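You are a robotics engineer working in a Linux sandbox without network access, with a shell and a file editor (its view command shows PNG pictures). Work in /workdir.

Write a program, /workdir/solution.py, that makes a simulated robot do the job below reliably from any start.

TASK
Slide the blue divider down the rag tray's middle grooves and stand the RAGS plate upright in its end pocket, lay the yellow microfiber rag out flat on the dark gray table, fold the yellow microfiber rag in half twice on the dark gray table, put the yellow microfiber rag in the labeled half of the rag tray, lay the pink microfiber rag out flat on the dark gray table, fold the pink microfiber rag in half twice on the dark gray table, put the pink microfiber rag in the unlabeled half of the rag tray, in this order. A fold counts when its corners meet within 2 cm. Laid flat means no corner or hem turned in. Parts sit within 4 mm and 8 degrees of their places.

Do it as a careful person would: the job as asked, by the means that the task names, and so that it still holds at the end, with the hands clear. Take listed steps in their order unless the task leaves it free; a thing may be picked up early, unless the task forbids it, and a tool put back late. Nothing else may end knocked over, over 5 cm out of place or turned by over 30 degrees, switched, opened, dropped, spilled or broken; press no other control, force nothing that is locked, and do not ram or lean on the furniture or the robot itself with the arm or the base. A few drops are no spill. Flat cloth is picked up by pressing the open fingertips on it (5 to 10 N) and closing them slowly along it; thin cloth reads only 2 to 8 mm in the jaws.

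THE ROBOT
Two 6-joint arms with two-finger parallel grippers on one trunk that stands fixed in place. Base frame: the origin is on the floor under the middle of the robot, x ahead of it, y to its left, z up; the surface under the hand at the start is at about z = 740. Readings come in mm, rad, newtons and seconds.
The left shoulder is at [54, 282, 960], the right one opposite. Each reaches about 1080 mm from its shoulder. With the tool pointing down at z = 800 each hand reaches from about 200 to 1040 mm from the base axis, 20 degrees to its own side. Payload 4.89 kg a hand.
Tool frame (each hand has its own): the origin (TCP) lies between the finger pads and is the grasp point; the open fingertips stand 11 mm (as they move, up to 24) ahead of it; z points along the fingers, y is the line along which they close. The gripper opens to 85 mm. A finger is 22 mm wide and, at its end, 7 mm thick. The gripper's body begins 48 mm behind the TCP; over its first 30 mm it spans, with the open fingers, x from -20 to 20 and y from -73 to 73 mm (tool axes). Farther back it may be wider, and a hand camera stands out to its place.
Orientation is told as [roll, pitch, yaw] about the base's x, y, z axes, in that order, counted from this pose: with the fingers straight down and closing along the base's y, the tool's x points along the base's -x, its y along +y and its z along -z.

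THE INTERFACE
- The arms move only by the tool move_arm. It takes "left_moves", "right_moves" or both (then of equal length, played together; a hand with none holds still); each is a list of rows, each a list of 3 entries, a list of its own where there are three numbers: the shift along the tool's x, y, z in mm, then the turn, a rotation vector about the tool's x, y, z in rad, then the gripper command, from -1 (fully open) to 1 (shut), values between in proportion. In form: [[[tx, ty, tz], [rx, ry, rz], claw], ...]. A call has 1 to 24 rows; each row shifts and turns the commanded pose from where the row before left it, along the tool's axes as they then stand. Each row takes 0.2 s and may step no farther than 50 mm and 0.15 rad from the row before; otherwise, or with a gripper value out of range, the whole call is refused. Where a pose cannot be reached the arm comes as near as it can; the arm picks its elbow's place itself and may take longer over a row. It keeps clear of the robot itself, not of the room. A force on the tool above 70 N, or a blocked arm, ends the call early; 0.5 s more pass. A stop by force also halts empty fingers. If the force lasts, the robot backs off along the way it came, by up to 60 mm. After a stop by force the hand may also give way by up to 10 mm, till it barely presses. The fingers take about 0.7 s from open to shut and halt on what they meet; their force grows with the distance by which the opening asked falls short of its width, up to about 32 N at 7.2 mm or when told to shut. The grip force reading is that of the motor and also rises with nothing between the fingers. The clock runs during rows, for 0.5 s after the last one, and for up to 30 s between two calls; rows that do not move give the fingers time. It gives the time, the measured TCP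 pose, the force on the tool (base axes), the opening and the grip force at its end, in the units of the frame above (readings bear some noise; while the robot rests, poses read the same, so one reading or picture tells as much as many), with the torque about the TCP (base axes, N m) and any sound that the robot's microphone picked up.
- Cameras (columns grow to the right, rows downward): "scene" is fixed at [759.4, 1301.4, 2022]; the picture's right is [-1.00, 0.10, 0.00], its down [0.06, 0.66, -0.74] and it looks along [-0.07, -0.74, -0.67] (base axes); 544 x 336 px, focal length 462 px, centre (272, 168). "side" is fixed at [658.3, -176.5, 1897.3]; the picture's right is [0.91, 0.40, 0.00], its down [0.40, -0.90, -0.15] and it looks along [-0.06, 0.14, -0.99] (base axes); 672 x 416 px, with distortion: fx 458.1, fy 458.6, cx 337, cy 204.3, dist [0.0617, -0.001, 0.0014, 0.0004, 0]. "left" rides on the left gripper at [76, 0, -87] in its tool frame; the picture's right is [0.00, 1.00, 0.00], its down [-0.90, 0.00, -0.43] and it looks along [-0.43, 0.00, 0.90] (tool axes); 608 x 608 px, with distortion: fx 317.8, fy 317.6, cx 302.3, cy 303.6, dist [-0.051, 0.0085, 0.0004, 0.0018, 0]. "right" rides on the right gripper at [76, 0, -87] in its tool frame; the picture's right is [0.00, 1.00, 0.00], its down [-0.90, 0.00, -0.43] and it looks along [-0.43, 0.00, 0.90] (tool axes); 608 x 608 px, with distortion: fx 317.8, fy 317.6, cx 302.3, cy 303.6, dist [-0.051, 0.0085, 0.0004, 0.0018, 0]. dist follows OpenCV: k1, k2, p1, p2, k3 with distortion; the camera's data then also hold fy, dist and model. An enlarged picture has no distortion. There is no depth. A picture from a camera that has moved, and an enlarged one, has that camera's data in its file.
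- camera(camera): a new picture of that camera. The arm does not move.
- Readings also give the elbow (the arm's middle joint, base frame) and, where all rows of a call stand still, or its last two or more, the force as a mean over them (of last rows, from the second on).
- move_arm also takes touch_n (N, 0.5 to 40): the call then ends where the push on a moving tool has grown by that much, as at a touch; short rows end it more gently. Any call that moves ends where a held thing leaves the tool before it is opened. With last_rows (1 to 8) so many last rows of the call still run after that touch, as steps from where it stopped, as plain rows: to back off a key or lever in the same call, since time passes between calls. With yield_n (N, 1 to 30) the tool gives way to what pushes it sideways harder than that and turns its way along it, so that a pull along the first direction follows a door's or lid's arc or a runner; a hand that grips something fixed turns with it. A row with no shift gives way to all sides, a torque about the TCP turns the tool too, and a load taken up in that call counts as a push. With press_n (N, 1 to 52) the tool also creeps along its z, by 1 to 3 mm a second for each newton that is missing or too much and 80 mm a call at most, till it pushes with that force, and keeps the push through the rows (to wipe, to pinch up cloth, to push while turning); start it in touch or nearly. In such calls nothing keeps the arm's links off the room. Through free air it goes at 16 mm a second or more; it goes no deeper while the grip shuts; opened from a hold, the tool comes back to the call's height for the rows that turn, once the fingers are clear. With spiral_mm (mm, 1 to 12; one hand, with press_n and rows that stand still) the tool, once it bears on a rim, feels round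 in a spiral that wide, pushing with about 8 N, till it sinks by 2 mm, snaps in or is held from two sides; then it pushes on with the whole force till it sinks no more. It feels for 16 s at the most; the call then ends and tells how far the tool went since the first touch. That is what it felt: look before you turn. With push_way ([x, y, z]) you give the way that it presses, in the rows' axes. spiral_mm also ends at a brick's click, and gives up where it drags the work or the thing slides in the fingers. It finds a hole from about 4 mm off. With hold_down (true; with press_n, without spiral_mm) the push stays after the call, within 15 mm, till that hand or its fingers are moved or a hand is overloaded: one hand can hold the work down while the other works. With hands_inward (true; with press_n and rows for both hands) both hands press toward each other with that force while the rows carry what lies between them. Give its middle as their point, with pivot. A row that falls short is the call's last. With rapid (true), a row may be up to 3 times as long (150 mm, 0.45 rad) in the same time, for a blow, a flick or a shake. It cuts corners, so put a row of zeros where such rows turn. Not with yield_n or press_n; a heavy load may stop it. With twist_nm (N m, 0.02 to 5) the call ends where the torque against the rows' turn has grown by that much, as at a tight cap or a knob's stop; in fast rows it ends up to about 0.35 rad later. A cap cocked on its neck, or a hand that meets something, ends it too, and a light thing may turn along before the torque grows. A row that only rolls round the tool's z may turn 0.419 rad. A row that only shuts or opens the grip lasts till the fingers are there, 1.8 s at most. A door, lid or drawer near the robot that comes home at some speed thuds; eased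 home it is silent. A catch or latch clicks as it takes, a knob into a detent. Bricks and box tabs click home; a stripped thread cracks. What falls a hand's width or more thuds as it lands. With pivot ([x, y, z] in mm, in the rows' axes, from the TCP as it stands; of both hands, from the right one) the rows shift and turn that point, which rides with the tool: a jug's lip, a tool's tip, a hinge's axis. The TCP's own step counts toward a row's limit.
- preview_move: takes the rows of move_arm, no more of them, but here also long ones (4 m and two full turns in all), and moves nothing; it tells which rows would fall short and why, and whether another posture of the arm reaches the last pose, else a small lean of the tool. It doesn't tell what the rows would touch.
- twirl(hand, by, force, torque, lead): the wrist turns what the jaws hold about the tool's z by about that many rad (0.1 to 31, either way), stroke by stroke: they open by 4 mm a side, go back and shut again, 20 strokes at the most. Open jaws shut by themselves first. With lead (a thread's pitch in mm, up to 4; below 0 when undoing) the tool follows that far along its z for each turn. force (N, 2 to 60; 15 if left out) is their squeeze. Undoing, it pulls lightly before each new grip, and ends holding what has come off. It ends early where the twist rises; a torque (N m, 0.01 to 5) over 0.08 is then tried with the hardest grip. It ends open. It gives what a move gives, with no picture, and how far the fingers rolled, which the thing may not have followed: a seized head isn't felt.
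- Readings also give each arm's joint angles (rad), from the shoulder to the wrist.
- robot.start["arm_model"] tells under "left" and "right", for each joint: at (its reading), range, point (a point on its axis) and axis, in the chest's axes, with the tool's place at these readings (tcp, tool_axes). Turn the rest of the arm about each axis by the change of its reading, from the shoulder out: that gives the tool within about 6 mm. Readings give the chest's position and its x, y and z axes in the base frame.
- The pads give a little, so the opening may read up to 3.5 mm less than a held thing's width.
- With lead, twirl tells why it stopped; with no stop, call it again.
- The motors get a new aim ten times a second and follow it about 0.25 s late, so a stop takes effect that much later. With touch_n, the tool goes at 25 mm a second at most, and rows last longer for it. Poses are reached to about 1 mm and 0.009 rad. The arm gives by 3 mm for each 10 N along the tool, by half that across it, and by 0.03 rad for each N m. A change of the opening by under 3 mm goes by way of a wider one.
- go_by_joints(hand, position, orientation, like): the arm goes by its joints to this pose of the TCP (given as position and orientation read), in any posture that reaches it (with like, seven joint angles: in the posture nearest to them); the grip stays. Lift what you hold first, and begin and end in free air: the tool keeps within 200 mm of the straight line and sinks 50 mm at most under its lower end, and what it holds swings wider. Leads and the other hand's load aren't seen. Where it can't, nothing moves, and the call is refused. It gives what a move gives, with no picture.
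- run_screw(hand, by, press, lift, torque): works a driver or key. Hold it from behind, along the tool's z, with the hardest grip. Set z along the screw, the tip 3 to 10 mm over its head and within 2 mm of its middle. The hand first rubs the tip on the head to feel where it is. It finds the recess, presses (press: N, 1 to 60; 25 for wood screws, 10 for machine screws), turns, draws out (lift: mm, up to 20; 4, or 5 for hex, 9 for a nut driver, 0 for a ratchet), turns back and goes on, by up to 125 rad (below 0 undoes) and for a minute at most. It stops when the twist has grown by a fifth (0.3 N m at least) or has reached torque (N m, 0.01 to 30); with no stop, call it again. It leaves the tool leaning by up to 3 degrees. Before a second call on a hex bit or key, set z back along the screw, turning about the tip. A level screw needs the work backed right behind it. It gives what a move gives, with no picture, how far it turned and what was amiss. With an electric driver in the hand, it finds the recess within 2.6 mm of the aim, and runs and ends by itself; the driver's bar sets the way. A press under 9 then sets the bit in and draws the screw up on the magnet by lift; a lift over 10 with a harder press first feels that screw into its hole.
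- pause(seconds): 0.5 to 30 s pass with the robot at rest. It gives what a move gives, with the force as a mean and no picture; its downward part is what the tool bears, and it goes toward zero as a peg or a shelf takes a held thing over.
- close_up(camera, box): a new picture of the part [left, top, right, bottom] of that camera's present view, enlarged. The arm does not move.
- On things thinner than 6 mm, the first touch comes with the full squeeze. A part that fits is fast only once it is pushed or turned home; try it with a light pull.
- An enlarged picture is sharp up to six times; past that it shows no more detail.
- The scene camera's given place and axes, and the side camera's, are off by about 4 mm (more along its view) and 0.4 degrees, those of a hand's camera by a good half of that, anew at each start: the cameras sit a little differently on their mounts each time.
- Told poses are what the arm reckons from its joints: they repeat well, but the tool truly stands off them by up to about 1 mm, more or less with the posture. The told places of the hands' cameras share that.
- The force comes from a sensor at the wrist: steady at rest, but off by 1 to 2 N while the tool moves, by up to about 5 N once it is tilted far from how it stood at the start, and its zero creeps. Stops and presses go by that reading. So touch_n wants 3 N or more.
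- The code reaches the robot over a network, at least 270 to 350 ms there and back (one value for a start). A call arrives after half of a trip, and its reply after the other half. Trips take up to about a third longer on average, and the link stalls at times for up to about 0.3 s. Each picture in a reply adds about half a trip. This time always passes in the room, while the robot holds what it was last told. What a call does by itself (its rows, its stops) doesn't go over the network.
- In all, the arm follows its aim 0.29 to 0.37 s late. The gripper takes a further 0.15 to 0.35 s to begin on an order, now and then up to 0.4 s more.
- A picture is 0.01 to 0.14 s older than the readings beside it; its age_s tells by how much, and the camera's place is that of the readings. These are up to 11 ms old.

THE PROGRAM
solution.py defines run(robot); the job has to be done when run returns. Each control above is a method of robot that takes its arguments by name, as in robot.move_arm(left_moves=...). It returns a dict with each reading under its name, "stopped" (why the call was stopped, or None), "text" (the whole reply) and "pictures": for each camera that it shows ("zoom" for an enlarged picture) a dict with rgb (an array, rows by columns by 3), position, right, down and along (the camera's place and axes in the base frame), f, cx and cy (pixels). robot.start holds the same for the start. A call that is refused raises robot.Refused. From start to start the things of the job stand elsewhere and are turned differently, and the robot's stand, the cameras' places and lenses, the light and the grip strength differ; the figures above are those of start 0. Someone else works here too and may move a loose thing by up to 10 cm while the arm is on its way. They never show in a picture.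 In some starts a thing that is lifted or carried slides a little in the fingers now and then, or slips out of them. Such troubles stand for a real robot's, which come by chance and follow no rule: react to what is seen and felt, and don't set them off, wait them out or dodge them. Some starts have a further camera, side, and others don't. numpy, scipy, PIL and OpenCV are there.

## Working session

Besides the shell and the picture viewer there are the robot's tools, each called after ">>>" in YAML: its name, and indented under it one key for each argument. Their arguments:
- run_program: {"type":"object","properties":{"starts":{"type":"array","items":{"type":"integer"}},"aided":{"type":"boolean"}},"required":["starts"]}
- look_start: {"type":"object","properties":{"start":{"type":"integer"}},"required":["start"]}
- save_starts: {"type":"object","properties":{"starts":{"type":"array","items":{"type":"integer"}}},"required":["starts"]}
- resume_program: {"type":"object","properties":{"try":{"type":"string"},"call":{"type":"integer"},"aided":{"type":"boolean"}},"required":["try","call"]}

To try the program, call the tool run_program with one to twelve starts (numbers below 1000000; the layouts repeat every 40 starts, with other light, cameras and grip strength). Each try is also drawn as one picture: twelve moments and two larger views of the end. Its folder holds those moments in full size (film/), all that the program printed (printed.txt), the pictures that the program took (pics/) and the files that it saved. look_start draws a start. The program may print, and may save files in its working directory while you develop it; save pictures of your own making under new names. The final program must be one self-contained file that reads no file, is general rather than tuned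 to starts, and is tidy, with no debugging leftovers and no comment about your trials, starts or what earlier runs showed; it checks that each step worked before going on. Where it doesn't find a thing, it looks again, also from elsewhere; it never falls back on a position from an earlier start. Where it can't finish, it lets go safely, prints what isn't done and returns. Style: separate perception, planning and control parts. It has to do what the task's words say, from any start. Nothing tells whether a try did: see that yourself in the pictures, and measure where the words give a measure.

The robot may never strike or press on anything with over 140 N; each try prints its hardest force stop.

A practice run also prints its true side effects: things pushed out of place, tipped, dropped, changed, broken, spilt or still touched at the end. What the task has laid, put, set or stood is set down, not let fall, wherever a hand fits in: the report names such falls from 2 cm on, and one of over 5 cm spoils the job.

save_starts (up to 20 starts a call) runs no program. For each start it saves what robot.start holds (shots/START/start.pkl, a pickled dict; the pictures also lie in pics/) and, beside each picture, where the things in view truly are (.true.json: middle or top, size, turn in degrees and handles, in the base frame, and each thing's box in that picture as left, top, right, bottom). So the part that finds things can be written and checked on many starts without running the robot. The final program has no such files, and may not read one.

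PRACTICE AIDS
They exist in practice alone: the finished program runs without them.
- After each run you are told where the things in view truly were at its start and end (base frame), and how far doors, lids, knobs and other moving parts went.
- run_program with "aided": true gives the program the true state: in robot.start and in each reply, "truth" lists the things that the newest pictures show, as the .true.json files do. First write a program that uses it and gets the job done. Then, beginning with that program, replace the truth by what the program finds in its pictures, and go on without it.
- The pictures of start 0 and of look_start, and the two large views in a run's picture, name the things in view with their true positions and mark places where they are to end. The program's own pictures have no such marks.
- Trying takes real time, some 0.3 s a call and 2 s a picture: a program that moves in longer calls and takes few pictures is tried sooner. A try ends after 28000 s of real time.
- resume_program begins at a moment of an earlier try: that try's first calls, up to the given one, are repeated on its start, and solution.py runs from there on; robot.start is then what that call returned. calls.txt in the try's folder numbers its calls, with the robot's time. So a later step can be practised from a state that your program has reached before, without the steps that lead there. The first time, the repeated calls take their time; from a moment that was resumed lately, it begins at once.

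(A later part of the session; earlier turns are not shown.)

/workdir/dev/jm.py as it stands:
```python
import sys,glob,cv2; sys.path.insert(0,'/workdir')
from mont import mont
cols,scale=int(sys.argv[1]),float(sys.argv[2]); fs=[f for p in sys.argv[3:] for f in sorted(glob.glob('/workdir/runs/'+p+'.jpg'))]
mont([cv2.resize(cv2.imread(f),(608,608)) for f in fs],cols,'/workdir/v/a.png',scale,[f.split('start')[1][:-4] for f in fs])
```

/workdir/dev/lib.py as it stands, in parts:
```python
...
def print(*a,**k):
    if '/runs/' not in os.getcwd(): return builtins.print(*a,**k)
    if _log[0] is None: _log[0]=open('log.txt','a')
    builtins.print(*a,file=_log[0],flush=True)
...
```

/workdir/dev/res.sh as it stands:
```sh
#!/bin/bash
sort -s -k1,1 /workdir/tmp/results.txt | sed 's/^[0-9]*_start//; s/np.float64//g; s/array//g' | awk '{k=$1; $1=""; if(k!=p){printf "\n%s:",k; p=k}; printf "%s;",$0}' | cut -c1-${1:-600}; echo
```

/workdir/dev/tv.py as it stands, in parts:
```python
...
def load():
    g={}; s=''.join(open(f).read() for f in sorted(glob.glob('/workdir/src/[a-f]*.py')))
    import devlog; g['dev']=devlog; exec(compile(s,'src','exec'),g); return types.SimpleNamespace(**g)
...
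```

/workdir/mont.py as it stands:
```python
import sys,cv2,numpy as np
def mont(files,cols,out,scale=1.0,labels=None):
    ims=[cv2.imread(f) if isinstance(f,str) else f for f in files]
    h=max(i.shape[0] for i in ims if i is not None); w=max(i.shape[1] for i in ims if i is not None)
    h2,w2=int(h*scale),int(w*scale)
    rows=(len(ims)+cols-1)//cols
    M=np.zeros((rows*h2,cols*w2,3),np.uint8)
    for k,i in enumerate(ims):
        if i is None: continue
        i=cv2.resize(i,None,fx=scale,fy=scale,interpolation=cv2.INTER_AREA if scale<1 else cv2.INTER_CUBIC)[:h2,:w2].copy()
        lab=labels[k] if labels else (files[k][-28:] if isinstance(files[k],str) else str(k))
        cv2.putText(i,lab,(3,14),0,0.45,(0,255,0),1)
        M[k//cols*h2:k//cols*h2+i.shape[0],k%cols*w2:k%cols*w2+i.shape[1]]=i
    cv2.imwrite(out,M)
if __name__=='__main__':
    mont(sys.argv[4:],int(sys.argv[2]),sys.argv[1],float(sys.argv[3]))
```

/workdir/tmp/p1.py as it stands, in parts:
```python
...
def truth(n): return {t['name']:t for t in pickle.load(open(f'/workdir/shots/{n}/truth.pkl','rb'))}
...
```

>>> run_program:
  starts: [163,176,174,201,202,204,209,215,217,218,219,210]
  aided: true

```text
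start 163: the program ran to its end; ended at 847 s after 392 calls; force stops 0; side effects: none; picture: runs/048_start163/film.png
truly, at the start (base frame, mm): rag tray middle [766.0, -413.0, 765.0], turned 83.0 degrees; tray divider middle [908.0, -7.0, 775.0], turned -86.0 degrees; label plate middle [864.0, -10.0, 775.0], turned -86.0 degrees; yellow microfiber rag middle [617.0, 240.0, 758.0], its own corners [[654.0, 318.0, 741.0], [562.0, 261.0, 741.0], [574.0, 95.0, 741.0], [688.0, 288.0, 741.0]], 31% lying open; dark gray table top [800.0, -55.0, 740.0], turned -90.0 degrees; labeled half of the rag tray top [856.0, -424.0, 743.0], turned 83.0 degrees; pink microfiber rag middle [847.0, 234.0, 764.0], its own corners [[825.0, 339.0, 741.0], [861.0, 236.0, 741.0], [950.0, 196.0, 741.0], [761.0, 220.0, 741.0]], 23% lying open; unlabeled half of the rag tray top [666.0, -400.0, 743.0], turned 83.0 degrees
truly, at the end (base frame, mm): rag tray middle [766.0, -413.0, 765.0], turned 83.0 degrees; tray divider middle [760.0, -413.0, 773.0], turned -97.0 degrees; label plate middle [955.0, -436.0, 781.0], turned 83.0 degrees; yellow microfiber rag middle [851.0, -429.0, 748.0], its own corners [[770.0, -483.0, 756.0], [787.0, -475.0, 745.0], [773.0, -486.0, 752.0], [772.0, -484.0, 754.0]], 26% lying open; dark gray table top [800.0, -55.0, 740.0], turned -90.0 degrees; labeled half of the rag tray top [856.0, -425.0, 743.0], turned 83.0 degrees; pink microfiber rag middle [667.0, -399.0, 748.0], its own corners [[592.0, -460.0, 750.0], [593.0, -458.0, 745.0], [590.0, -459.0, 747.0], [590.0, -460.0, 749.0]], 26% lying open; unlabeled half of the rag tray top [666.0, -400.0, 743.0], turned 83.0 degrees
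The job is done.

start 176: the program ran to its end; ended at 954 s after 450 calls; force stops 1, the hardest at 70 N; side effects: none; picture: runs/048_start176/film.png
truly, at the start (base frame, mm): rag tray middle [664.0, -302.0, 765.0], turned 10.0 degrees; tray divider middle [913.0, -197.0, 775.0], turned -99.0 degrees; label plate middle [869.0, -189.0, 775.0], turned -99.0 degrees; yellow microfiber rag middle [602.0, 165.0, 760.0], its own corners [[614.0, 254.0, 741.0], [561.0, 177.0, 741.0], [573.0, 13.0, 742.0], [664.0, 228.0, 741.0]], 30% lying open; dark gray table top [750.0, -105.0, 740.0], turned -90.0 degrees; labeled half of the rag tray top [680.0, -392.0, 743.0], turned 10.0 degrees; pink microfiber rag middle [823.0, 213.0, 763.0], its own corners [[862.0, 302.0, 741.0], [836.0, 224.0, 741.0], [915.0, 134.0, 741.0], [760.0, 213.0, 741.0]], 23% lying open; unlabeled half of the rag tray top [646.0, -203.0, 743.0], turned 10.0 degrees
truly, at the end (base frame, mm): rag tray middle [663.0, -301.0, 765.0], turned 10.0 degrees; tray divider middle [663.0, -296.0, 773.0], turned -170.0 degrees; label plate middle [698.0, -490.0, 781.0], turned 10.0 degrees; yellow microfiber rag middle [681.0, -390.0, 748.0], its own corners [[600.0, -342.0, 752.0], [598.0, -340.0, 749.0], [599.0, -334.0, 748.0], [599.0, -336.0, 746.0]], 26% lying open; dark gray table top [750.0, -105.0, 740.0], turned -90.0 degrees; labeled half of the rag tray top [680.0, -391.0, 743.0], turned 10.0 degrees; pink microfiber rag middle [653.0, -209.0, 748.0], its own corners [[578.0, -147.0, 745.0], [571.0, -150.0, 748.0], [571.0, -152.0, 750.0], [573.0, -165.0, 752.0]], 26% lying open; unlabeled half of the rag tray top [645.0, -202.0, 743.0], turned 10.0 degrees
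The job is done.

start 174: the program ran to its end; ended at 720 s after 337 calls; force stops 0; side effects: none; picture: runs/048_start174/film.png
truly, at the start (base frame, mm): rag tray middle [717.0, -494.0, 765.0], turned -33.0 degrees; tray divider middle [776.0, -115.0, 775.0], turned -54.0 degrees; label plate middle [740.0, -141.0, 775.0], turned -54.0 degrees; yellow microfiber rag middle [507.0, 207.0, 759.0], its own corners [[536.0, 289.0, 741.0], [469.0, 206.0, 743.0], [441.0, 75.0, 741.0], [581.0, 249.0, 741.0]], 30% lying open; dark gray table top [700.0, -105.0, 740.0], turned -90.0 degrees; labeled half of the rag tray top [667.0, -570.0, 743.0], turned -33.0 degrees; pink microfiber rag middle [716.0, 258.0, 762.0], its own corners [[711.0, 367.0, 741.0], [707.0, 264.0, 741.0], [817.0, 214.0, 741.0], [653.0, 222.0, 741.0]], 24% lying open; unlabeled half of the rag tray top [772.0, -410.0, 743.0], turned -33.0 degrees; divider holder middle [758.0, -128.0, 754.0], turned -54.0 degrees
truly, at the end (base frame, mm): rag tray middle [717.0, -494.0, 765.0], turned -33.0 degrees; tray divider middle [720.0, -490.0, 773.0], turned -33.0 degrees; label plate middle [613.0, -653.0, 781.0], turned -33.0 degrees; yellow microfiber rag middle [660.0, -573.0, 747.0], its own corners [[561.0, -584.0, 750.0], [583.0, -591.0, 745.0], [564.0, -596.0, 749.0], [563.0, -587.0, 750.0]], 27% lying open; dark gray table top [700.0, -105.0, 740.0], turned -90.0 degrees; labeled half of the rag tray top [667.0, -570.0, 743.0], turned -33.0 degrees; pink microfiber rag middle [763.0, -411.0, 748.0], its own corners [[667.0, -432.0, 745.0], [668.0, -422.0, 750.0], [666.0, -424.0, 748.0], [667.0, -431.0, 747.0]], 27% lying open; unlabeled half of the rag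 tray top [772.0, -410.0, 743.0], turned -33.0 degrees
The job is done.

start 201: the program ran to its end; ended at 781 s after 398 calls; force stops 0; side effects: none; picture: runs/048_start201/film.png
truly, at the start (base frame, mm): rag tray middle [753.0, -412.0, 765.0], turned -83.0 degrees; tray divider middle [877.0, -128.0, 775.0], turned -71.0 degrees; label plate middle [836.0, -143.0, 775.0], turned -71.0 degrees; yellow microfiber rag middle [533.0, 157.0, 759.0], its own corners [[533.0, 233.0, 741.0], [498.0, 136.0, 743.0], [546.0, 10.0, 741.0], [589.0, 225.0, 743.0]], 30% lying open; dark gray table top [700.0, -105.0, 740.0], turned -90.0 degrees; labeled half of the rag tray top [662.0, -423.0, 743.0], turned -83.0 degrees; pink microfiber rag middle [757.0, 266.0, 761.0], its own corners [[822.0, 342.0, 741.0], [768.0, 273.0, 741.0], [840.0, 173.0, 741.0], [665.0, 192.0, 745.0]], 26% lying open; unlabeled half of the rag tray top [853.0, -399.0, 743.0], turned -83.0 degrees; divider holder middle [857.0, -136.0, 754.0], turned -71.0 degrees
truly, at the end (base frame, mm): rag tray middle [753.0, -411.0, 765.0], turned -83.0 degrees; tray divider middle [757.0, -411.0, 773.0], turned -83.0 degrees; label plate middle [563.0, -434.0, 781.0], turned -83.0 degrees; yellow microfiber rag middle [666.0, -427.0, 748.0], its own corners [[590.0, -361.0, 745.0], [591.0, -364.0, 747.0], [593.0, -366.0, 749.0], [598.0, -362.0, 751.0]], 26% lying open; dark gray table top [700.0, -105.0, 740.0], turned -90.0 degrees; labeled half of the rag tray top [662.0, -422.0, 743.0], turned -83.0 degrees; pink microfiber rag middle [859.0, -405.0, 747.0], its own corners [[782.0, -345.0, 745.0], [786.0, -343.0, 749.0], [780.0, -345.0, 748.0], [780.0, -346.0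, 746.0]], 26% lying open; unlabeled half of the rag tray top [853.0, -399.0, 743.0], turned -83.0 degrees
The job is done.

start 202: the program ran to its end; ended at 444 s after 204 calls; force stops 0; side effects: none; picture: runs/048_start202/film.png
truly, at the start (base frame, mm): rag tray middle [715.0, -385.0, 765.0], turned -33.0 degrees; tray divider middle [869.0, -21.0, 775.0], turned -83.0 degrees; label plate middle [825.0, -26.0, 775.0], turned -83.0 degrees; yellow microfiber rag middle [539.0, 328.0, 760.0], its own corners [[536.0, 416.0, 741.0], [493.0, 324.0, 741.0], [516.0, 176.0, 741.0], [589.0, 387.0, 742.0]], 30% lying open; dark gray table top [700.0, -5.0, 740.0], turned -90.0 degrees; labeled half of the rag tray top [666.0, -462.0, 743.0], turned -33.0 degrees; pink microfiber rag middle [834.0, 343.0, 762.0], its own corners [[784.0, 451.0, 741.0], [821.0, 343.0, 741.0], [956.0, 311.0, 745.0], [775.0, 318.0, 741.0]], 24% lying open; unlabeled half of the rag tray top [769.0, -300.0, 743.0], turned -33.0 degrees; divider holder middle [847.0, -23.0, 754.0], turned -83.0 degrees
truly, at the end (base frame, mm): rag tray middle [715.0, -384.0, 765.0], turned -33.0 degrees; tray divider middle [718.0, -381.0, 773.0], turned -33.0 degrees; label plate middle [612.0, -545.0, 781.0], turned -33.0 degrees; yellow microfiber rag middle [752.0, -475.0, 784.0], its own corners [[798.0, -463.0, 805.0], [748.0, -413.0, 753.0], [660.0, -415.0, 745.0], [675.0, -485.0, 745.0]], 19% lying open; dark gray table top [700.0, -5.0, 740.0], turned -90.0 degrees; labeled half of the rag tray top [665.0, -461.0, 743.0], turned -33.0 degrees; pink microfiber rag middle [834.0, 343.0, 762.0], its own corners [[784.0, 451.0, 741.0], [821.0, 343.0, 741.0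], [956.0, 311.0, 745.0], [775.0, 318.0, 741.0]], 24% lying open; unlabeled half of the rag tray top [769.0, -300.0, 743.0], turned -33.0 degrees
Stopped: the rag doesn't lie folded in its half of the tray.
Not done: flatten, fold and stow the yellow rag; flatten, fold and stow the pink rag.

start 204: the program ran to its end; ended at 1169 s after 535 calls; force stops 0; side effects: none; picture: runs/048_start204/film.png
truly, at the start (base frame, mm): rag tray middle [746.0, -334.0, 765.0], turned 108.0 degrees; tray divider middle [850.0, -38.0, 775.0], turned -55.0 degrees; label plate middle [814.0, -63.0, 775.0], turned -55.0 degrees; yellow microfiber rag middle [589.0, 303.0, 757.0], its own corners [[563.0, 397.0, 741.0], [544.0, 294.0, 741.0], [637.0, 156.0, 741.0], [626.0, 370.0, 743.0]], 33% lying open; dark gray table top [750.0, -5.0, 740.0], turned -90.0 degrees; labeled half of the rag tray top [833.0, -306.0, 743.0], turned 108.0 degrees; pink microfiber rag middle [841.0, 272.0, 763.0], its own corners [[866.0, 374.0, 741.0], [850.0, 279.0, 741.0], [960.0, 200.0, 741.0], [782.0, 244.0, 741.0]], 29% lying open; unlabeled half of the rag tray top [651.0, -366.0, 743.0], turned 108.0 degrees
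truly, at the end (base frame, mm): rag tray middle [746.0, -334.0, 765.0], turned 108.0 degrees; tray divider middle [742.0, -335.0, 773.0], turned -72.0 degrees; label plate middle [929.0, -274.0, 781.0], turned 108.0 degrees; yellow microfiber rag middle [827.0, -303.0, 748.0], its own corners [[738.0, -260.0, 746.0], [742.0, -258.0, 748.0], [743.0, -258.0, 757.0], [738.0, -254.0, 745.0]], 27% lying open; dark gray table top [750.0, -5.0, 740.0], turned -90.0 degrees; labeled half of the rag tray top [833.0, -305.0, 743.0], turned 108.0 degrees; pink microfiber rag middle [651.0, -364.0, 748.0], its own corners [[564.0, -321.0, 745.0], [567.0, -321.0, 752.0], [565.0, -320.0, 751.0], [563.0, -322.0, 746.0]], 26% lying open; unlabeled half of the rag tray top [651.0, -365.0, 743.0], turned 108.0 degrees
The job is done.

start 209: the program ran to its end; ended at 274 s after 149 calls; force stops 0; side effects: none; picture: runs/048_start209/film.png
truly, at the start (base frame, mm): rag tray middle [669.0, -467.0, 765.0], turned -10.0 degrees; tray divider middle [738.0, -119.0, 775.0], turned -75.0 degrees; label plate middle [695.0, -130.0, 775.0], turned -75.0 degrees; yellow microfiber rag middle [529.0, 298.0, 756.0], its own corners [[520.0, 375.0, 741.0], [486.0, 282.0, 741.0], [580.0, 147.0, 741.0], [562.0, 379.0, 742.0]], 33% lying open; dark gray table top [650.0, -55.0, 740.0], turned -90.0 degrees; labeled half of the rag tray top [654.0, -558.0, 743.0], turned -10.0 degrees; pink microfiber rag middle [746.0, 199.0, 762.0], its own corners [[785.0, 298.0, 741.0], [743.0, 197.0, 741.0], [828.0, 130.0, 741.0], [640.0, 184.0, 743.0]], 26% lying open; unlabeled half of the rag tray top [686.0, -368.0, 743.0], turned -10.0 degrees; divider holder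 middle [717.0, -125.0, 754.0], turned -75.0 degrees
truly, at the end (base frame, mm): rag tray middle [670.0, -468.0, 765.0], turned -10.0 degrees; tray divider middle [641.0, -457.0, 746.0], turned 80.0 degrees; label plate middle [696.0, -130.0, 775.0], turned -75.0 degrees; yellow microfiber rag middle [529.0, 298.0, 756.0], its own corners [[520.0, 375.0, 741.0], [486.0, 282.0, 741.0], [580.0, 147.0, 741.0], [562.0, 379.0, 742.0]], 33% lying open; dark gray table top [650.0, -55.0, 740.0], turned -90.0 degrees; labeled half of the rag tray top [654.0, -558.0, 743.0], turned -10.0 degrees; pink microfiber rag middle [746.0, 199.0, 762.0], its own corners [[785.0, 298.0, 741.0], [743.0, 197.0, 741.0], [828.0, 130.0, 741.0], [640.0, 184.0, 743.0]], 26% lying open; unlabeled half of the rag tray top [686.0, -368.0, 743.0], turned -10.0 degrees
Stopped: the divider is not in its holder.
Not done: slide the divider down the tray's grooves; stand the plate in the tray's pocket; put back what was drawn nearer; make room on the table; flatten, fold and stow the yellow rag; flatten, fold and stow the pink rag.

start 215: the program ran to its end; ended at 255 s after 142 calls; force stops 0; side effects: none; picture: runs/048_start215/film.png
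truly, at the start (base frame, mm): rag tray middle [685.0, -339.0, 765.0], turned 180.0 degrees; tray divider middle [885.0, -17.0, 775.0], turned -74.0 degrees; label plate middle [842.0, -29.0, 775.0], turned -74.0 degrees; yellow microfiber rag middle [572.0, 375.0, 762.0], its own corners [[586.0, 456.0, 741.0], [540.0, 364.0, 751.0], [532.0, 226.0, 741.0], [636.0, 435.0, 741.0]], 29% lying open; dark gray table top [750.0, -5.0, 740.0], turned -90.0 degrees; labeled half of the rag tray top [685.0, -248.0, 743.0], turned 180.0 degrees; pink microfiber rag middle [753.0, 342.0, 762.0], its own corners [[741.0, 448.0, 741.0], [745.0, 347.0, 741.0], [874.0, 303.0, 744.0], [683.0, 307.0, 741.0]], 24% lying open; unlabeled half of the rag tray top [684.0, -440.0, 743.0], turned 180.0 degrees; divider holder middle [863.0, -23.0, 754.0], turned -74.0 degrees
truly, at the end (base frame, mm): rag tray middle [685.0, -339.0, 765.0], turned 180.0 degrees; tray divider middle [685.0, -344.0, 773.0], turned 0.0 degrees; label plate middle [855.0, -11.0, 770.0], turned -42.0 degrees; yellow microfiber rag middle [572.0, 375.0, 762.0], its own corners [[586.0, 456.0, 741.0], [540.0, 364.0, 751.0], [532.0, 226.0, 741.0], [636.0, 435.0, 741.0]], 29% lying open; dark gray table top [750.0, -5.0, 740.0], turned -90.0 degrees; labeled half of the rag tray top [685.0, -248.0, 743.0], turned 180.0 degrees; pink microfiber rag middle [753.0, 342.0, 762.0], its own corners [[741.0, 448.0, 741.0], [745.0, 347.0, 741.0], [874.0, 303.0, 744.0], [683.0, 307.0, 741.0]], 24% lying open; unlabeled half of the rag tray top [684.0, -440.0, 743.0], turned 180.0 degrees
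Stopped: the plate is not in its holder.
Not done: stand the plate in the tray's pocket; put back what was drawn nearer; make room on the table; flatten, fold and stow the yellow rag; flatten, fold and stow the pink rag.

start 217: the program ran to its end; ended at 912 s after 419 calls; force stops 0; side effects: none; picture: runs/048_start217/film.png
truly, at the start (base frame, mm): rag tray middle [833.0, -533.0, 765.0], turned 71.0 degrees; tray divider middle [867.0, -131.0, 775.0], turned -119.0 degrees; label plate middle [828.0, -109.0, 775.0], turned -119.0 degrees; yellow microfiber rag middle [621.0, 168.0, 762.0], its own corners [[655.0, 238.0, 741.0], [584.0, 154.0, 748.0], [567.0, 27.0, 741.0], [687.0, 211.0, 742.0]], 28% lying open; dark gray table top [800.0, -155.0, 740.0], turned -90.0 degrees; labeled half of the rag tray top [920.0, -564.0, 743.0], turned 71.0 degrees; pink microfiber rag middle [867.0, 219.0, 761.0], its own corners [[884.0, 325.0, 741.0], [902.0, 228.0, 741.0], [973.0, 164.0, 741.0], [786.0, 169.0, 741.0]], 26% lying open; unlabeled half of the rag tray top [739.0, -500.0, 743.0], turned 71.0 degrees; divider holder middle [847.0, -120.0, 754.0], turned -119.0 degrees
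truly, at the end (base frame, mm): rag tray middle [829.0, -532.0, 765.0], turned 70.0 degrees; tray divider middle [825.0, -530.0, 773.0], turned -110.0 degrees; label plate middle [1010.0, -595.0, 781.0], turned 70.0 degrees; yellow microfiber rag middle [917.0, -561.0, 748.0], its own corners [[832.0, -601.0, 750.0], [828.0, -603.0, 745.0], [828.0, -604.0, 747.0], [831.0, -602.0, 749.0]], 26% lying open; dark gray table top [800.0, -155.0, 740.0], turned -90.0 degrees; labeled half of the rag tray top [915.0, -563.0, 743.0], turned 70.0 degrees; pink microfiber rag middle [743.0, -497.0, 748.0], its own corners [[657.0, -543.0, 750.0], [653.0, -540.0, 749.0], [654.0, -540.0, 747.0], [662.0, -543.0, 752.0]], 26% lying open; unlabeled half of the rag tray top [735.0, -498.0, 743.0], turned 70.0 degrees
The job is done.

start 218: the program ran to its end; ended at 230 s after 129 calls; force stops 0; side effects: none; picture: runs/048_start218/film.png
truly, at the start (base frame, mm): rag tray middle [675.0, -332.0, 765.0], turned -159.0 degrees; tray divider middle [831.0, 73.0, 775.0], turned -87.0 degrees; label plate middle [787.0, 70.0, 775.0], turned -87.0 degrees; yellow microfiber rag middle [588.0, 399.0, 759.0], its own corners [[577.0, 474.0, 751.0], [552.0, 379.0, 743.0], [597.0, 249.0, 741.0], [646.0, 467.0, 741.0]], 31% lying open; dark gray table top [750.0, 45.0, 740.0], turned -90.0 degrees; labeled half of the rag tray top [643.0, -246.0, 743.0], turned -159.0 degrees; pink microfiber rag middle [824.0, 365.0, 762.0], its own corners [[890.0, 448.0, 741.0], [831.0, 389.0, 741.0], [873.0, 247.0, 783.0], [758.0, 386.0, 741.0]], 29% lying open; unlabeled half of the rag tray top [711.0, -426.0, 743.0], turned -159.0 degrees
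truly, at the end (base frame, mm): rag tray middle [672.0, -332.0, 765.0], turned -158.0 degrees; tray divider middle [673.0, -336.0, 773.0], turned -158.0 degrees; label plate middle [602.0, -155.0, 781.0], turned -159.0 degrees; yellow microfiber rag middle [588.0, 399.0, 759.0], its own corners [[577.0, 474.0, 751.0], [552.0, 379.0, 743.0], [597.0, 249.0, 741.0], [646.0, 467.0, 741.0]], 31% lying open; dark gray table top [750.0, 45.0, 740.0], turned -90.0 degrees; labeled half of the rag tray top [638.0, -247.0, 743.0], turned -158.0 degrees; pink microfiber rag middle [824.0, 365.0, 762.0], its own corners [[890.0, 448.0, 741.0], [831.0, 389.0, 741.0], [873.0, 247.0, 783.0], [758.0, 386.0, 741.0]], 29% lying open; unlabeled half of the rag tray top [709.0, -426.0, 743.0], turned -158.0 degrees
Stopped: the plate is not in its holder.
Not done: stand the plate in the tray's pocket; put back what was drawn nearer; make room on the table; flatten, fold and stow the yellow rag; flatten, fold and stow the pink rag.

start 219: the program ran to its end; ended at 1018 s after 478 calls; force stops 0; side effects: none; picture: runs/048_start219/film.png
truly, at the start (base frame, mm): rag tray middle [677.0, -337.0, 765.0], turned -62.0 degrees; tray divider middle [796.0, 2.0, 775.0], turned -77.0 degrees; label plate middle [753.0, -7.0, 775.0], turned -77.0 degrees; yellow microfiber rag middle [541.0, 208.0, 758.0], its own corners [[501.0, 294.0, 741.0], [489.0, 183.0, 741.0], [553.0, 127.0, 754.0], [575.0, 282.0, 741.0]], 30% lying open; dark gray table top [700.0, -55.0, 740.0], turned -90.0 degrees; labeled half of the rag tray top [596.0, -380.0, 743.0], turned -62.0 degrees; pink microfiber rag middle [802.0, 241.0, 757.0], its own corners [[865.0, 349.0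, 741.0], [816.0, 267.0, 741.0], [868.0, 129.0, 775.0], [673.0, 261.0, 742.0]], 34% lying open; unlabeled half of the rag tray top [765.0, -289.0, 743.0], turned -62.0 degrees; divider holder middle [774.0, -3.0, 754.0], turned -77.0 degrees
truly, at the end (base frame, mm): rag tray middle [677.0, -336.0, 765.0], turned -62.0 degrees; tray divider middle [681.0, -334.0, 773.0], turned -62.0 degrees; label plate middle [509.0, -426.0, 781.0], turned -62.0 degrees; yellow microfiber rag middle [601.0, -377.0, 749.0], its own corners [[514.0, -337.0, 747.0], [504.0, -361.0, 745.0], [505.0, -358.0, 748.0], [508.0, -364.0, 747.0]], 27% lying open; dark gray table top [700.0, -55.0, 740.0], turned -90.0 degrees; labeled half of the rag tray top [596.0, -379.0, 743.0], turned -62.0 degrees; pink microfiber rag middle [766.0, -291.0, 748.0], its own corners [[673.0, -260.0, 748.0], [674.0, -260.0, 746.0], [673.0, -262.0, 745.0], [672.0, -265.0, 751.0]], 26% lying open; unlabeled half of the rag tray top [766.0, -289.0, 743.0], turned -62.0 degrees
The job is done.

start 210: the program ran to its end; ended at 854 s after 429 calls; force stops 0; side effects: none; picture: runs/048_start210/film.png
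truly, at the start (base frame, mm): rag tray middle [723.0, -376.0, 765.0], turned 5.0 degrees; tray divider middle [957.0, -251.0, 775.0], turned -114.0 degrees; label plate middle [917.0, -233.0, 775.0], turned -114.0 degrees; yellow microfiber rag middle [704.0, 215.0, 760.0], its own corners [[717.0, 301.0, 741.0], [674.0, 205.0, 741.0], [678.0, 98.0, 754.0], [763.0, 289.0, 741.0]], 29% lying open; dark gray table top [850.0, -105.0, 740.0], turned -90.0 degrees; labeled half of the rag tray top [731.0, -467.0, 743.0], turned 5.0 degrees; pink microfiber rag middle [927.0, 273.0, 761.0], its own corners [[877.0, 375.0, 741.0], [915.0, 268.0, 741.0], [1039.0, 235.0, 741.0], [862.0, 240.0, 741.0]], 25% lying open; unlabeled half of the rag tray top [714.0, -276.0, 743.0], turned 5.0 degrees; divider holder middle [937.0, -242.0, 754.0], turned -114.0 degrees
truly, at the end (base frame, mm): rag tray middle [723.0, -376.0, 765.0], turned 5.0 degrees; tray divider middle [723.0, -371.0, 773.0], turned -175.0 degrees; label plate middle [740.0, -568.0, 781.0], turned 5.0 degrees; yellow microfiber rag middle [734.0, -467.0, 748.0], its own corners [[660.0, -403.0, 746.0], [655.0, -412.0, 750.0], [657.0, -408.0, 749.0], [658.0, -403.0, 748.0]], 27% lying open; dark gray table top [850.0, -105.0, 740.0], turned -90.0 degrees; labeled half of the rag tray top [730.0, -467.0, 743.0], turned 5.0 degrees; pink microfiber rag middle [718.0, -279.0, 748.0], its own corners [[641.0, -217.0, 745.0], [644.0, -219.0, 755.0], [642.0, -219.0, 754.0], [639.0, -221.0, 747.0]], 26% lying open; unlabeled half of the rag tray top [714.0, -276.0, 743.0], turned 5.0 degrees
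The job is done.
```

```bash
cd /workdir && bash dev/res.sh 1300 | sed 's/free [^;]*;//g'
```

```text
163: divider short 0.9; divider seen (([0.7, 0.4]), (-0.0)); righted [-0.2 -0.4 0.5]; plate short 4.1; plate seen (([-0.5, 0.7]), (-0.2)); back holder [-3. -6.]; Y flat [ 1 18 1 1] 304;  F1 [[1,0,2],[3,-7,17]]; rise -0.0 17.3;  F2 [[2,-2,5],[2,1,8],[2,1,10]] xy3/10 left; laid xy17/20; TRAY xy18/21 79 [-2. -2.]; P flat [1 1 1 1] 614;  F1 [[0,11,2],[-1,-1,1]]; rise -1.6 -1.8;  F2 [[-1,-4,2],[-4,-5,3],[-4,-7,5]] xy8/9 right; laid xy2/6; TRAY xy3/5 81 [4. 3.]; end 846.4;
174: divider short 0.6; divider seen (([-0.2, 0.1]), (-0.0)); righted [-0.3 -0.4 0.6]; plate short 4.9; plate seen (([0. , 0.4]), (0.1)); Y flat [ 1 15 5 2] 241;  F1 [[1,7,7],[2,-2,10]]; rise 11.3 15.2;  F2 [[-1,0,5],[1,8,6],[3,9,9]] xy9/13 left; laid xy19/20; TRAY xy23/23 81 [ 6. -1.]; P flat [ 2 1 1 15] 529;  F1 [[2,4,2],[1,0,4]]; rise -0.6 1.8;  F2 [[1,1,1],[5,6,3],[6,4,5]] xy7/8 left; laid xy10/12; TRAY xy10/11 81 [ 4. -3.]; end 720.3;
176: divider short 1.8; divider seen (([-0.5, -0.3]), (0.2)); righted [ 0.1 -0.5 0.4]; plate short 4.0; plate seen (([1. , 0.1]), (0.1)); Y flat [1 2 1 1] 347;  F1 [[0,1,1],[2,-4,2]]; rise 3.4 0.2;  F2 [[0,2,2],[2,-1,3],[5,0,5]] xy5/7 right; laid xy8/9; TRAY xy8/9 83 [2. 4.]; P flat [ 1 12 1 2] 765;  F1 [[14,-3,3],[3,-4,2]]; rise 0.7 1.3;  F2 [[-7,-3,2],[-7,-2,4],[-9,-16,7]] xy18/19 left; laid xy18/19; TRAY xy18/19 87 [8. 8.]; end 954.2;
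201: divider short 0.7; divider seen (([-0.5, 0.2]), (-0.0)); righted [-0.2 0.4 -0.2]; plate short 3.9; plate seen (([1.3, 1.3]), (-0.2)); Y flat [9 1 1 1] 291;  F1 [[-1,4,1],[2,1,3]]; rise 2.4 7.3;  F2 [[2,-1,2],[2,2,3],[3,2,5]] xy3/6 left; laid xy7/9; TRAY xy8/10 90 [-4. 9.]; P flat [1 1 1 1] 594;  F1 [[-2,5,1],[3,1,1]]; rise -2.4 1.0;  F2 [[2,-1,2],[0,0,3],[1,1,4]] xy2/4 left; laid xy7/7; TRAY xy6/7 87 [-9. 10.]; end 780.8;
202: divider short 1.5; divider seen (([-0.7, 0.1]), (0.1)); righted [0. 0.2 0.2]; plate short 3.9; plate seen (([0.5, 0.2]), (-0.4)); Y flat [ 1 17 1 1] 241;  F1 [[3,6,2],[4,-11,12]]; rise 2.9 9.0;  F2 [[-3,3,2],[0,3,4],[-1,-1,6]] xy4/6 left; laid xy18/19; TRAY xy146/157 186 [-39. 86.]; TROUBLE the rag doesn't lie folded in its half of the tray; end 443.8;
204: divider short 0.7; divider seen (([0.2, 0.3]), (0.1)); righted [-0.1 -0.1 -0.1]; plate short 4.6; plate seen (([0.5, 0.4]), (0.3)); Y flat [ 1 19 6 1] 642;  F1 [[-8,-1,19],[-3,-1,0]]; rise -0.9 3.1;  F2 [[-1,0,1],[0,-8,3],[3,-1,23]] xy8/23 left; laid xy7/14; TRAY xy6/13 81 [-3. 0.]; P flat [1 1 1 7] 944;  F1 [[2,2,2],[3,4,1]]; rise -0.6 13.6;  F2 [[-1,0,1],[2,2,6],[3,-1,7]] xy4/7 left; laid xy6/9; TRAY xy4/7 77 [ 2. -1.]; end 1168.5;
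209: divider short 45.1; RETRY install the divider catches on an edge; RETRY install the divider has fallen over; RETRY install the divider is not in its holder; RETRY install the divider is not in its holder; RETRY install the divider is not in its holder; RETRY install the divider is not in its holder; TROUBLE the divider is not in its holder; end 274.2;
210: divider short 0.6; divider seen (([-0.9, -0.2]), (-0.1)); righted [-0.4 0.7 0.4]; plate short 3.7; plate seen (([0.2, 0.4]), (-0.3)); Y flat [1 1 1 9] 300;  F1 [[1,1,2],[1,-5,2]]; rise 2.4 -0.8;  F2 [[4,-3,2],[1,0,2],[5,-3,4]] xy5/7 right; laid xy9/9; TRAY xy10/11 83 [3. 6.]; P flat [ 2 1 1 15] 670;  F1 [[0,1,2],[4,2,5]]; rise 1.1 2.7;  F2 [[-2,-5,4],[-1,-3,9],[-2,-3,11]] xy5/11 left; laid xy5/10; TRAY xy5/10 83 [5. 6.]; end 854.2;
215: divider short 0.3; divider seen (([-0.2, -0.4]), (-0.1)); RETRY install stopped in row 1 (right hand): the held thing left the tool; the commanded pose is now the measured one; RETRY install the plate is not in its holder; RETRY install the plate is not in its holder; RETRY install the plate is not in its holder; RETRY install the plate is not in its holder; RETRY install the plate is not in its holder; TROUBLE the plate is not in its holder; end 255.1;
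217: divider short 0.4; divider seen (([-0.1, -0.1]), (0.3)); RETRY install the plate catches on an edge; righted [ 0.2 0.2 -0.3]; plate short 4.0; plate seen (([0.4, 0.8]), (-0.2)); back tray [-4.1 1.7]; Y flat [1 1 1 1] 317;  F1 [[1,0,2],[0,-5,2]]; rise -0.1 0.3;  F2 [[-1,2,2],[0,1,3],[0,0,5]] xy2/5 left; laid xy5/7; TRAY xy5/6 82 [5. 4.]; P flat [1 6 3 1] 692;  F1 [[3,1,8],[1,-7,1]]; rise 8.7 4.2;  F2 [[1,0,1],[2,-5,4],[6,-5,5]] xy7/9 right; laid xy9/9; TRAY xy9/9 87 [7. 7.]; end 912.0;
218: divider short 0.9; divider seen (([-0.6, 0.8]), (0.0)); righted [ 0.2 -0.5 -0.1]; plate short 4.0; plate seen (([-5.9, 0.7]), (0.3)); RETRY install the plate doesn't sit in its place; RETRY install the plate is not in its holder; RETRY install the plate is not in its holder; RETRY install the plate is not in its holder; RETRY install the plate is not in its holder; RETRY install the plate is not in its holder; TROUBLE the plate is not in its holder; end 230.0;
219: divider short 1.8; divider seen (([-0.4, -0.4]), (0.0)); righted [ 0.1 -0.1 0. ]; plate short 3.8; plate seen (([0.9, 0.3]), (0.3)); Y flat [ 4 15 1 14] 429;  F1 [[-1,4,14],[-5,-2,2]]; rise 5.0 -0.6;  F2 [[-17,20,2],[-7,-2,2],[1,3,2]] xy26/26 right; laid xy27/27; TRAY xy27/27 87 [-6. 3.]; P flat [ 1 15 1 1] 788;  F1 [[2,-2,1],[0,-5,2]]; rise 2.1 -0.1;  F2 [[2,3,2],[-4,1,3],[-1,0,5]] xy6/6 right; laid xy5/6; TRAY xy5/7 80 [-3. 5.]; end 1018.2;
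```

```bash
cd /workdir && python3 - <<'E'
import glob,pickle,numpy as np
np.set_printoptions(precision=0,suppress=True)
for d in sorted(glob.glob('runs/048_start*')):
    for k,f in enumerate(sorted(glob.glob(d+'/*hanging.pkl'))):
        pic,tr=pickle.load(open(f,'rb')); col=('yellow','pink')[k]
        c=np.array(tr[f'{col} microfiber rag']['own_corners'])
        A=np.array([pic['right'],pic['down'],pic['along']]); x=-0.9035*A[1]-0.4286*A[2]; z=-0.4286*A[1]+0.9035*A[2]; y=A[0]; tcp=np.array(pic['position'])-76*x+87*z
        rel=(c-tcp)@np.array([x,y,z]).T; print(d[-3:],col[0],str(rel.round().astype(int).tolist()).replace(' ',''))
E
grep -n "stow:\|rub:\|drag:\|laid\|tray_" runs/048_start202/log.txt | tail -14 | cut -c1-250; grep -n "70 N\|above" runs/048_start176/log.txt | cut -c1-300;  grep -n -B12 -A3 "RETRY" runs/048_start209/log.txt | head -50 | cut -c1-220
```

```text
163 y [[-3,-1,-11],[0,1,15],[-1,1,-7],[-3,0,-10]]
163 p [[0,-1,-11],[-3,1,2],[-1,1,-6],[-1,0,-10]]
174 y [[-4,-1,-13],[1,1,15],[3,1,-7],[-4,1,-10]]
174 p [[1,2,-2],[-3,-1,-9],[-5,0,-9],[3,1,-7]]
176 y [[6,-2,-12],[4,-1,-13],[0,0,-11],[0,1,-4]]
176 p [[-8,1,-3],[1,1,-12],[2,-1,-14],[14,-3,-9]]
201 y [[-2,2,8],[-3,2,-11],[-3,0,-12],[-3,-1,-13]]
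201 p [[-2,2,-2],[2,-2,-13],[4,-1,-13],[2,1,-7]]
202 y [[6,-2,-13],[0,1,8],[4,1,-13],[2,-1,-14]]
204 y [[5,0,-10],[2,-1,-13],[1,-2,-13],[-2,2,6]]
204 p [[-2,1,0],[2,-2,-10],[0,0,-11],[2,0,-6]]
210 y [[-5,1,-3],[6,-2,-10],[3,0,-9],[-1,0,-8]]
210 p [[-2,1,-7],[4,-2,-16],[3,-1,-14],[6,1,-10]]
217 y [[0,0,-12],[0,2,-5],[1,2,-9],[-1,0,-11]]
217 p [[3,0,-12],[-1,1,-10],[-3,2,-5],[6,0,-10]]
219 y [[-17,-1,-1],[8,2,13],[8,-1,-11],[9,1,6]]
219 p [[-2,0,-16],[-1,0,-10],[1,1,-6],[6,-1,-16]]
197:[386.4 #182] drag:1299 n=5 press_n l [438, 31, 755] F[1.5, -0.1, 6.2] w85.3
198:[387.9 #183] rub:1304 n=2 l [436, 31, 823] F[-0.5, -0.3, -0.5] w84.4
205:[403.7 #189] stow:1901 n=13 r [512, 32, 1025] F[0.6, -0.2, 0.3] w4.3
208:[415.6 #192] stow:1905 n=20 l [480, 430, 1000] F[-0.3, -0.3, -0.1] w84.4 r [770, -437, 1024] F[0.6, -0.4, -0.1] w4.3
209:[420.6 #193] stow:1907 n=19 r [605, -473, 784] F[1.3, -0.1, 1.8] w4.3
210:[423.9 #194] stow:1909 n=11 r [608, -472, 865] F[0.3, 0.1, 0.2] w18.3
211:TOP 202 32_laid_Y 0.27 762 [[567,-483,754],[576,-476,745],[558,-481,751],[564,-481,752]] sides [4, 14, 19, 6] max 19
212:[426.8 #196] drag:1295 n=3 l [480, 430, 1000] F[-0.6, -0.2, -0.1] w84.4 r [638, -466, 847] F[0.0, 0.0, 0.4] w0.0
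213:[428.2 #197] drag:1296 n=2 r [639, -466, 777] F[0.6, 0.3, 0.6] w0.0
214:[430.3 #198] drag:1297 n=5 press_n r [639, -466, 772] F[0.1, 0.2, 0.9] w0.0
215:[431.9 #199] drag:1299 n=2 press_n r [652, -463, 771] F[-1.7, -0.7, 6.3] w0.0
216:[433.4 #200] rub:1304 n=2 r [652, -463, 840] F[0.1, 0.4, 0.5] w0.0
217:[437.8 #201] stow:1912 n=17 r [597, -476, 864] F[0.7, 1.0, 1.0] w0.0
219:TOP 202 33_tray_Y 0.19 860 [[798,-463,805],[748,-413,753],[660,-415,745],[675,-485,745]] sides [138, 87, 88, 71] max 157
106:[204.7 #98] clamp_in_turn:1741 n=6 press_n r [477, -28, 764] F[0.4, 0.2, 2.6] w0.0 stopped in row 3 (right hand): the force on the tool passed its limit at 70 N (the readings are from after the stop); the commanded pose is now the measured one
22-[38.2 #23] grasp:1498 n=3 r [738, -118, 801] F[-0.8, 0.0, 0.3] w4.1
23-TOP 209 03_gripped
24-offset -0.41
25-[40.9 #25] grasp:1505 n=6 r [738, -119, 884] F[-0.3, -0.2, -0.6] w4.1
26-[44.2 #26] look_from:1290 n=11 l [480, 430, 1000] F[0.3, -0.1, -0.5] w85.2 r [670, -462, 886] F[0.0, -0.1, -0.5] w4.1
27-TOP 209 04_hover
28-tray (array([0.1, 0.2]), np.float64(-0.02))
29-[45.9 #28] lower:1518 n=1 r [670, -462, 858] F[-0.3, -0.4, 0.0] w4.1
30-[49.1 #29] lower:1519 n=24 touch_n r [670, -462, 842] F[0.1, 0.2, 0.1] w4.1 stopped in row 12 (right hand): the force on the tool changed by as much as was asked; the commanded pose now lies on the row's line, as far 
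31-  ended [  -8.    7. -511.] 4 [-2.6 -3.6] [-0.04, 0.04, 0.02]
32-TOP 209 05_stuck
33-[51.1 #31] install:1602 n=3 r [669, -463, 885] F[0.2, 0.4, -0.5] w4.1
34:RETRY install the divider catches on an edge
35-[53.3 #32] look_from:1290 n=6 l [480, 430, 1000] F[0.0, 0.3, -0.3] w85.2 r [744, -476, 1030] F[-0.3, -0.2, -0.3] w4.1
36-[59.5 #34] stand_in_tray:1554 n=14 l [480, 430, 1000] F[0.1, 0.0, -0.2] w85.2 r [670, -464, 885] F[0.3, -0.1, 0.3] w4.1
37-[60.8 #35] lower:1518 n=2 r [670, -462, 838] F[0.0, 0.0, 0.1] w4.1
38-[66.4 #36] lower:1519 n=24 touch_n r [670, -463, 798] F[-0.5, 0.3, 1.0] w4.1 stopped in row 24 (right hand): the force on the tool changed by as much as was asked; the commanded pose now lies on the row's line, as far
39-  ended [ -2.  -2. -71.] 4 [-3.3 -1.5] [-0.02, -0.05, 0.01]
40-[69.6 #37] let_go:1544 n=10 r [670, -463, 799] F[0.1, -0.2, 0.2] w24.0
41-[71.0 #38] let_go:1545 n=2 r [670, -463, 848] F[-0.3, -0.2, 0.4] w24.0
42-[73.2 #39] look_from:1290 n=3 l [480, 430, 1000] F[-0.3, 0.3, -0.7] w85.2 r [674, -446, 912] F[0.1, 0.1, 0.0] w85.2
43-TOP 209 06_see_divider
44-standing None
45:RETRY install the divider has fallen over
46-nearer None None
47-[77.0 #41] look_from:1290 n=11 l [480, 430, 1000] F[0.2, 0.3, -0.1] w85.2 r [742, -135, 914] F[0.1, -0.2, 0.3] w85.2
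48-TOP 209 07_see_divider
--
70-nearer None None
71-[110.9 #59] look_from:1290 n=7 l [480, 430, 1000] F[0.1, 0.3, -0.4] w85.2 r [742, -136, 914] F[0.6, 0.1, 0.4] w85.2
72-TOP 209 11_see_divider
73-standing (array([ 739.3, -122.8]), np.float64(104.84), array([ 1.5, -3.9]))
74-[112.8 #61] grasp:1496 n=2 r [740, -122, 840] F[0.3, 0.1, 0.7] w25.9
75-[114.2 #62] grasp:1497 n=2 r [740, -123, 800] F[0.1, -0.1, 0.0] w25.9
76-[116.0 #63] grasp:1498 n=3 r [739, -123, 801] F[-0.1, 0.1, 0.5] w0.0
77-[119.3 #64] let_go:1544 n=10 r [739, -123, 801] F[-0.2, 0.0, 0.4] w24.0
78-[120.7 #65] let_go:1545 n=2 r [739, -123, 850] F[0.0, -0.3, -0.2] w24.0
79-[123.0 #66] look_from:1290 n=7 l [480, 430, 1000] F[0.3, 0.7, -0.2] w85.2 r [790, -106, 930] F[-0.3, -0.4, -0.6] w85.2
80-TOP 209 12_holder
81-holder [ 716.5 -124.6] 104.8 0.92 -10.0 -50.5
82:RETRY install the divider is not in its holder
83-nearer None None
84-[126.4 #68] look_from:1290 n=7 l [480, 430, 1000] F[0.2, 0.6, -0.3] w85.2 r [743, -135, 914] F[0.1, -0.1, 0.3] w85.2
85-TOP 209 13_see_divider
--
107-nearer None None
108-[158.5 #86] look_from:1290 n=7 l [480, 430, 1000] F[0.2, 0.5, -0.5] w85.2 r [742, -136, 914] F[0.4, -0.3, 0.6] w85.2
109-TOP 209 17_see_divider
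110-standing (array([ 738.9, -122.9]), np.float64(104.88), array([ 1.1, -3.9]))
111-[161.1 #88] grasp:1496 n=2 r [739, -122, 841] F[0.3, -0.2, 0.7] w26.4
```

```bash
cd /workdir && python3 dev/jm.py 4 0.6 '048_start202/*hanging*' '048_start202/*laid*' '048_start202/*tray_Y*' '048_start218/*seated*' '048_start218/*righted*' '048_start215/10_*' '048_start209/06*'
```

```text
(no output)
```

View /workdir/v/a.png

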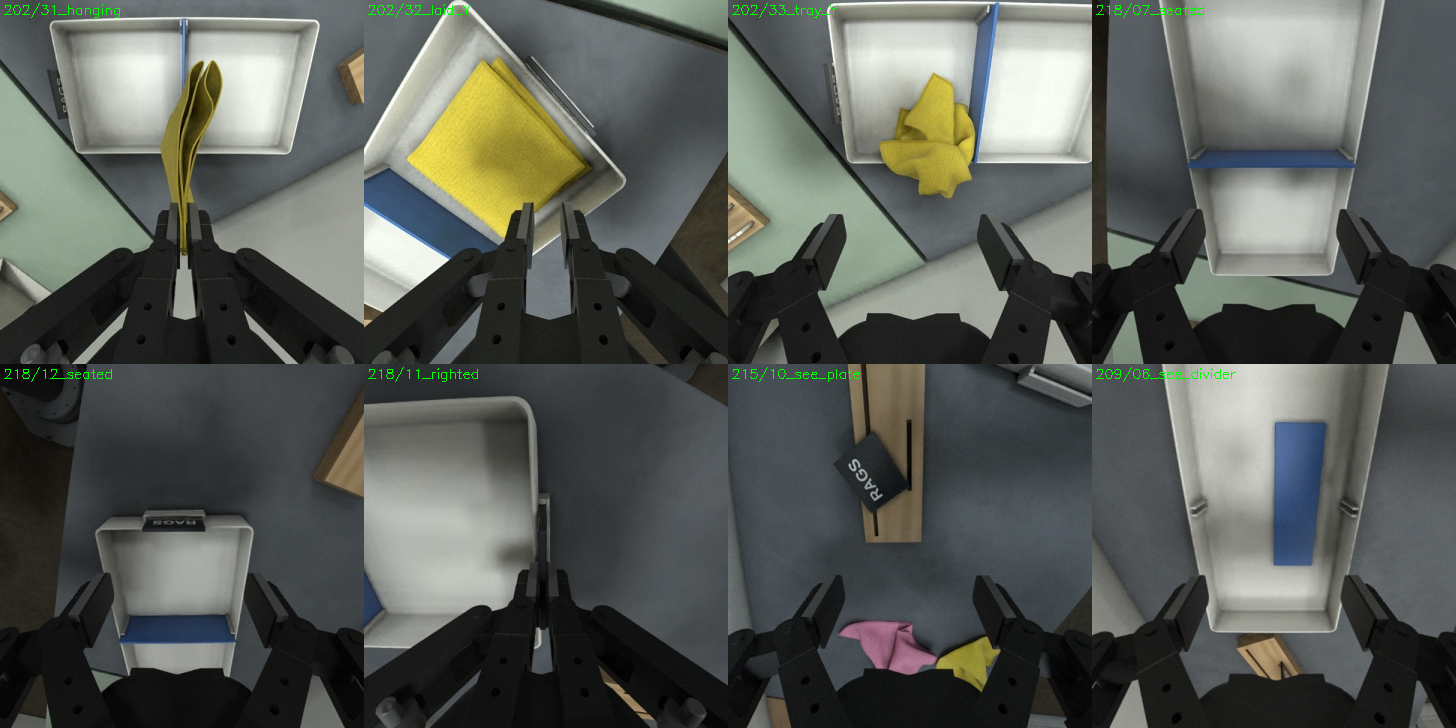

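```bash
cd /workdir && cat > tmp/st.py <<'E'
import glob,pickle,numpy as np,sys
for d in sorted(sum([glob.glob(f'/workdir/runs/{r}_start*') for r in sys.argv[1:]],[])):
    fs=sorted(glob.glob(d+'/*.pkl'))
    for i,f in enumerate(fs):
        if 'hanging' in f or ('tray_' in f and '044' in d):
            g=fs[i-1]; col='yellow' if g[-5]=='Y' else 'pink'
            pic,tr=pickle.load(open(f,'rb')); t0=pickle.load(open(g,'rb'))[1]
            front=pickle.load(open(f'/workdir/shots/{int(d.split("start")[1])%20}/truth.pkl','rb')); front=[t for t in front if 'table' in t['name']][0]['top'][0]-300
            c0=np.array(t0[f'{col} microfiber rag']['own_corners']); c=np.array(tr[f'{col} microfiber rag']['own_corners']); o=np.argsort(c0[:,2])
            A=np.array([pic['right'],pic['down'],pic['along']]); z=-0.4286*A[1]+0.9035*A[2]; x=-0.9035*A[1]-0.4286*A[2]; tcp=np.array(pic['position'])-76*x+87*z
            res=(24-(c-tcp)@z) if 'hanging' in f else (c-c.mean(0))[:,:2]@((c.mean(0)-tr[f'{col} microfiber rag']['centre'])[:2]/100)
            print(d[-12:],col[0],' '.join(f'({int(front-c0[k,0])},{int(c0[k,2]-740)})' for k in o),'->',res[o].round().astype(int))
E
python3 tmp/st.py 044 048
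```

```text
044_start160 y (22,-1) (21,7) (21,8) (18,14) -> [ 2  1  0 -4]
044_start160 p (26,-4) (26,-2) (27,-1) (29,1) -> [ 1  1 -1 -1]
044_start165 y (27,-1) (29,0) (26,2) (21,7) -> [ 1  4  1 -5]
044_start165 p (20,2) (15,5) (20,5) (19,5) -> [ 4 -5  0  1]
044_start166 y (29,-4) (29,-1) (26,0) (26,6) -> [ 2  3 -1 -4]
044_start166 p (27,-5) (30,0) (24,0) (28,3) -> [ 1  1 -1 -1]
044_start167 y (15,-19) (29,0) (25,3) (28,3) -> [-5  6 -1  0]
044_start167 p (25,-3) (26,-1) (26,1) (26,3) -> [ 1  1  0 -1]
044_start168 y (26,-7) (31,-2) (27,0) (26,2) -> [ 1  4 -1 -3]
044_start168 p (28,-8) (28,-5) (28,-3) (21,1) -> [ 3  3  1 -7]
044_start170 y (26,-1) (25,1) (22,3) (22,4) -> [ 1  2  0 -3]
044_start170 p (26,-3) (22,-1) (24,1) (24,3) -> [ 3 -1  1 -2]
044_start171 y (25,-7) (29,-2) (29,0) (28,3) -> [ 0  2  0 -2]
044_start171 p (22,-6) (22,-5) (27,-5) (25,3) -> [-2  1  2 -1]
044_start172 y (27,-4) (27,1) (29,2) (25,10) -> [ 3  2  1 -6]
044_start172 p (23,-1) (28,1) (26,3) (26,4) -> [ 2  3 -3 -3]
044_start173 y (28,-2) (26,1) (29,2) (28,4) -> [ 0  1  2 -2]
044_start173 p (30,-5) (27,-3) (28,-1) (26,2) -> [ 1  2  0 -4]
044_start176 y (25,3) (24,4) (24,4) (21,6) -> [ 2  0  2 -4]
048_start163 y (11,-18) (23,2) (26,4) (25,6) -> [ 9 31 34 35]
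048_start163 p (20,-1) (24,0) (27,3) (28,4) -> [22 30 34 35]
048_start174 y (16,-14) (24,1) (27,2) (27,8) -> [ 9 31 34 37]
048_start174 p (25,-3) (24,1) (25,2) (23,4) -> [26 31 33 33]
048_start176 y (28,-7) (28,-1) (27,-1) (25,3) -> [28 37 35 36]
048_start176 p (24,-4) (28,1) (29,3) (22,7) -> [27 36 38 33]
048_start201 y (25,-8) (24,-4) (27,0) (25,2) -> [16 35 36 37]
048_start201 p (29,-5) (27,-3) (29,-2) (28,0) -> [26 31 37 37]
048_start202 y (17,-15) (30,-1) (28,1) (26,4) -> [16 37 38 37]
048_start204 y (23,-10) (23,-7) (24,-6) (26,13) -> [18 34 37 37]
048_start204 p (25,-5) (25,-3) (26,3) (24,5) -> [24 30 35 34]
048_start210 y (25,2) (24,3) (24,4) (23,6) -> [27 32 33 34]
048_start210 p (28,-10) (28,-2) (30,6) (30,8) -> [31 34 38 40]
048_start217 y (25,-6) (27,-2) (26,0) (25,2) -> [29 33 35 36]
048_start217 p (26,-4) (26,2) (28,4) (25,6) -> [29 34 36 34]
048_start219 y (14,-10) (12,-4) (23,1) (13,4) -> [11 18 35 25]
048_start219 p (29,-3) (25,-1) (31,0) (29,3) -> [30 34 40 40]
```

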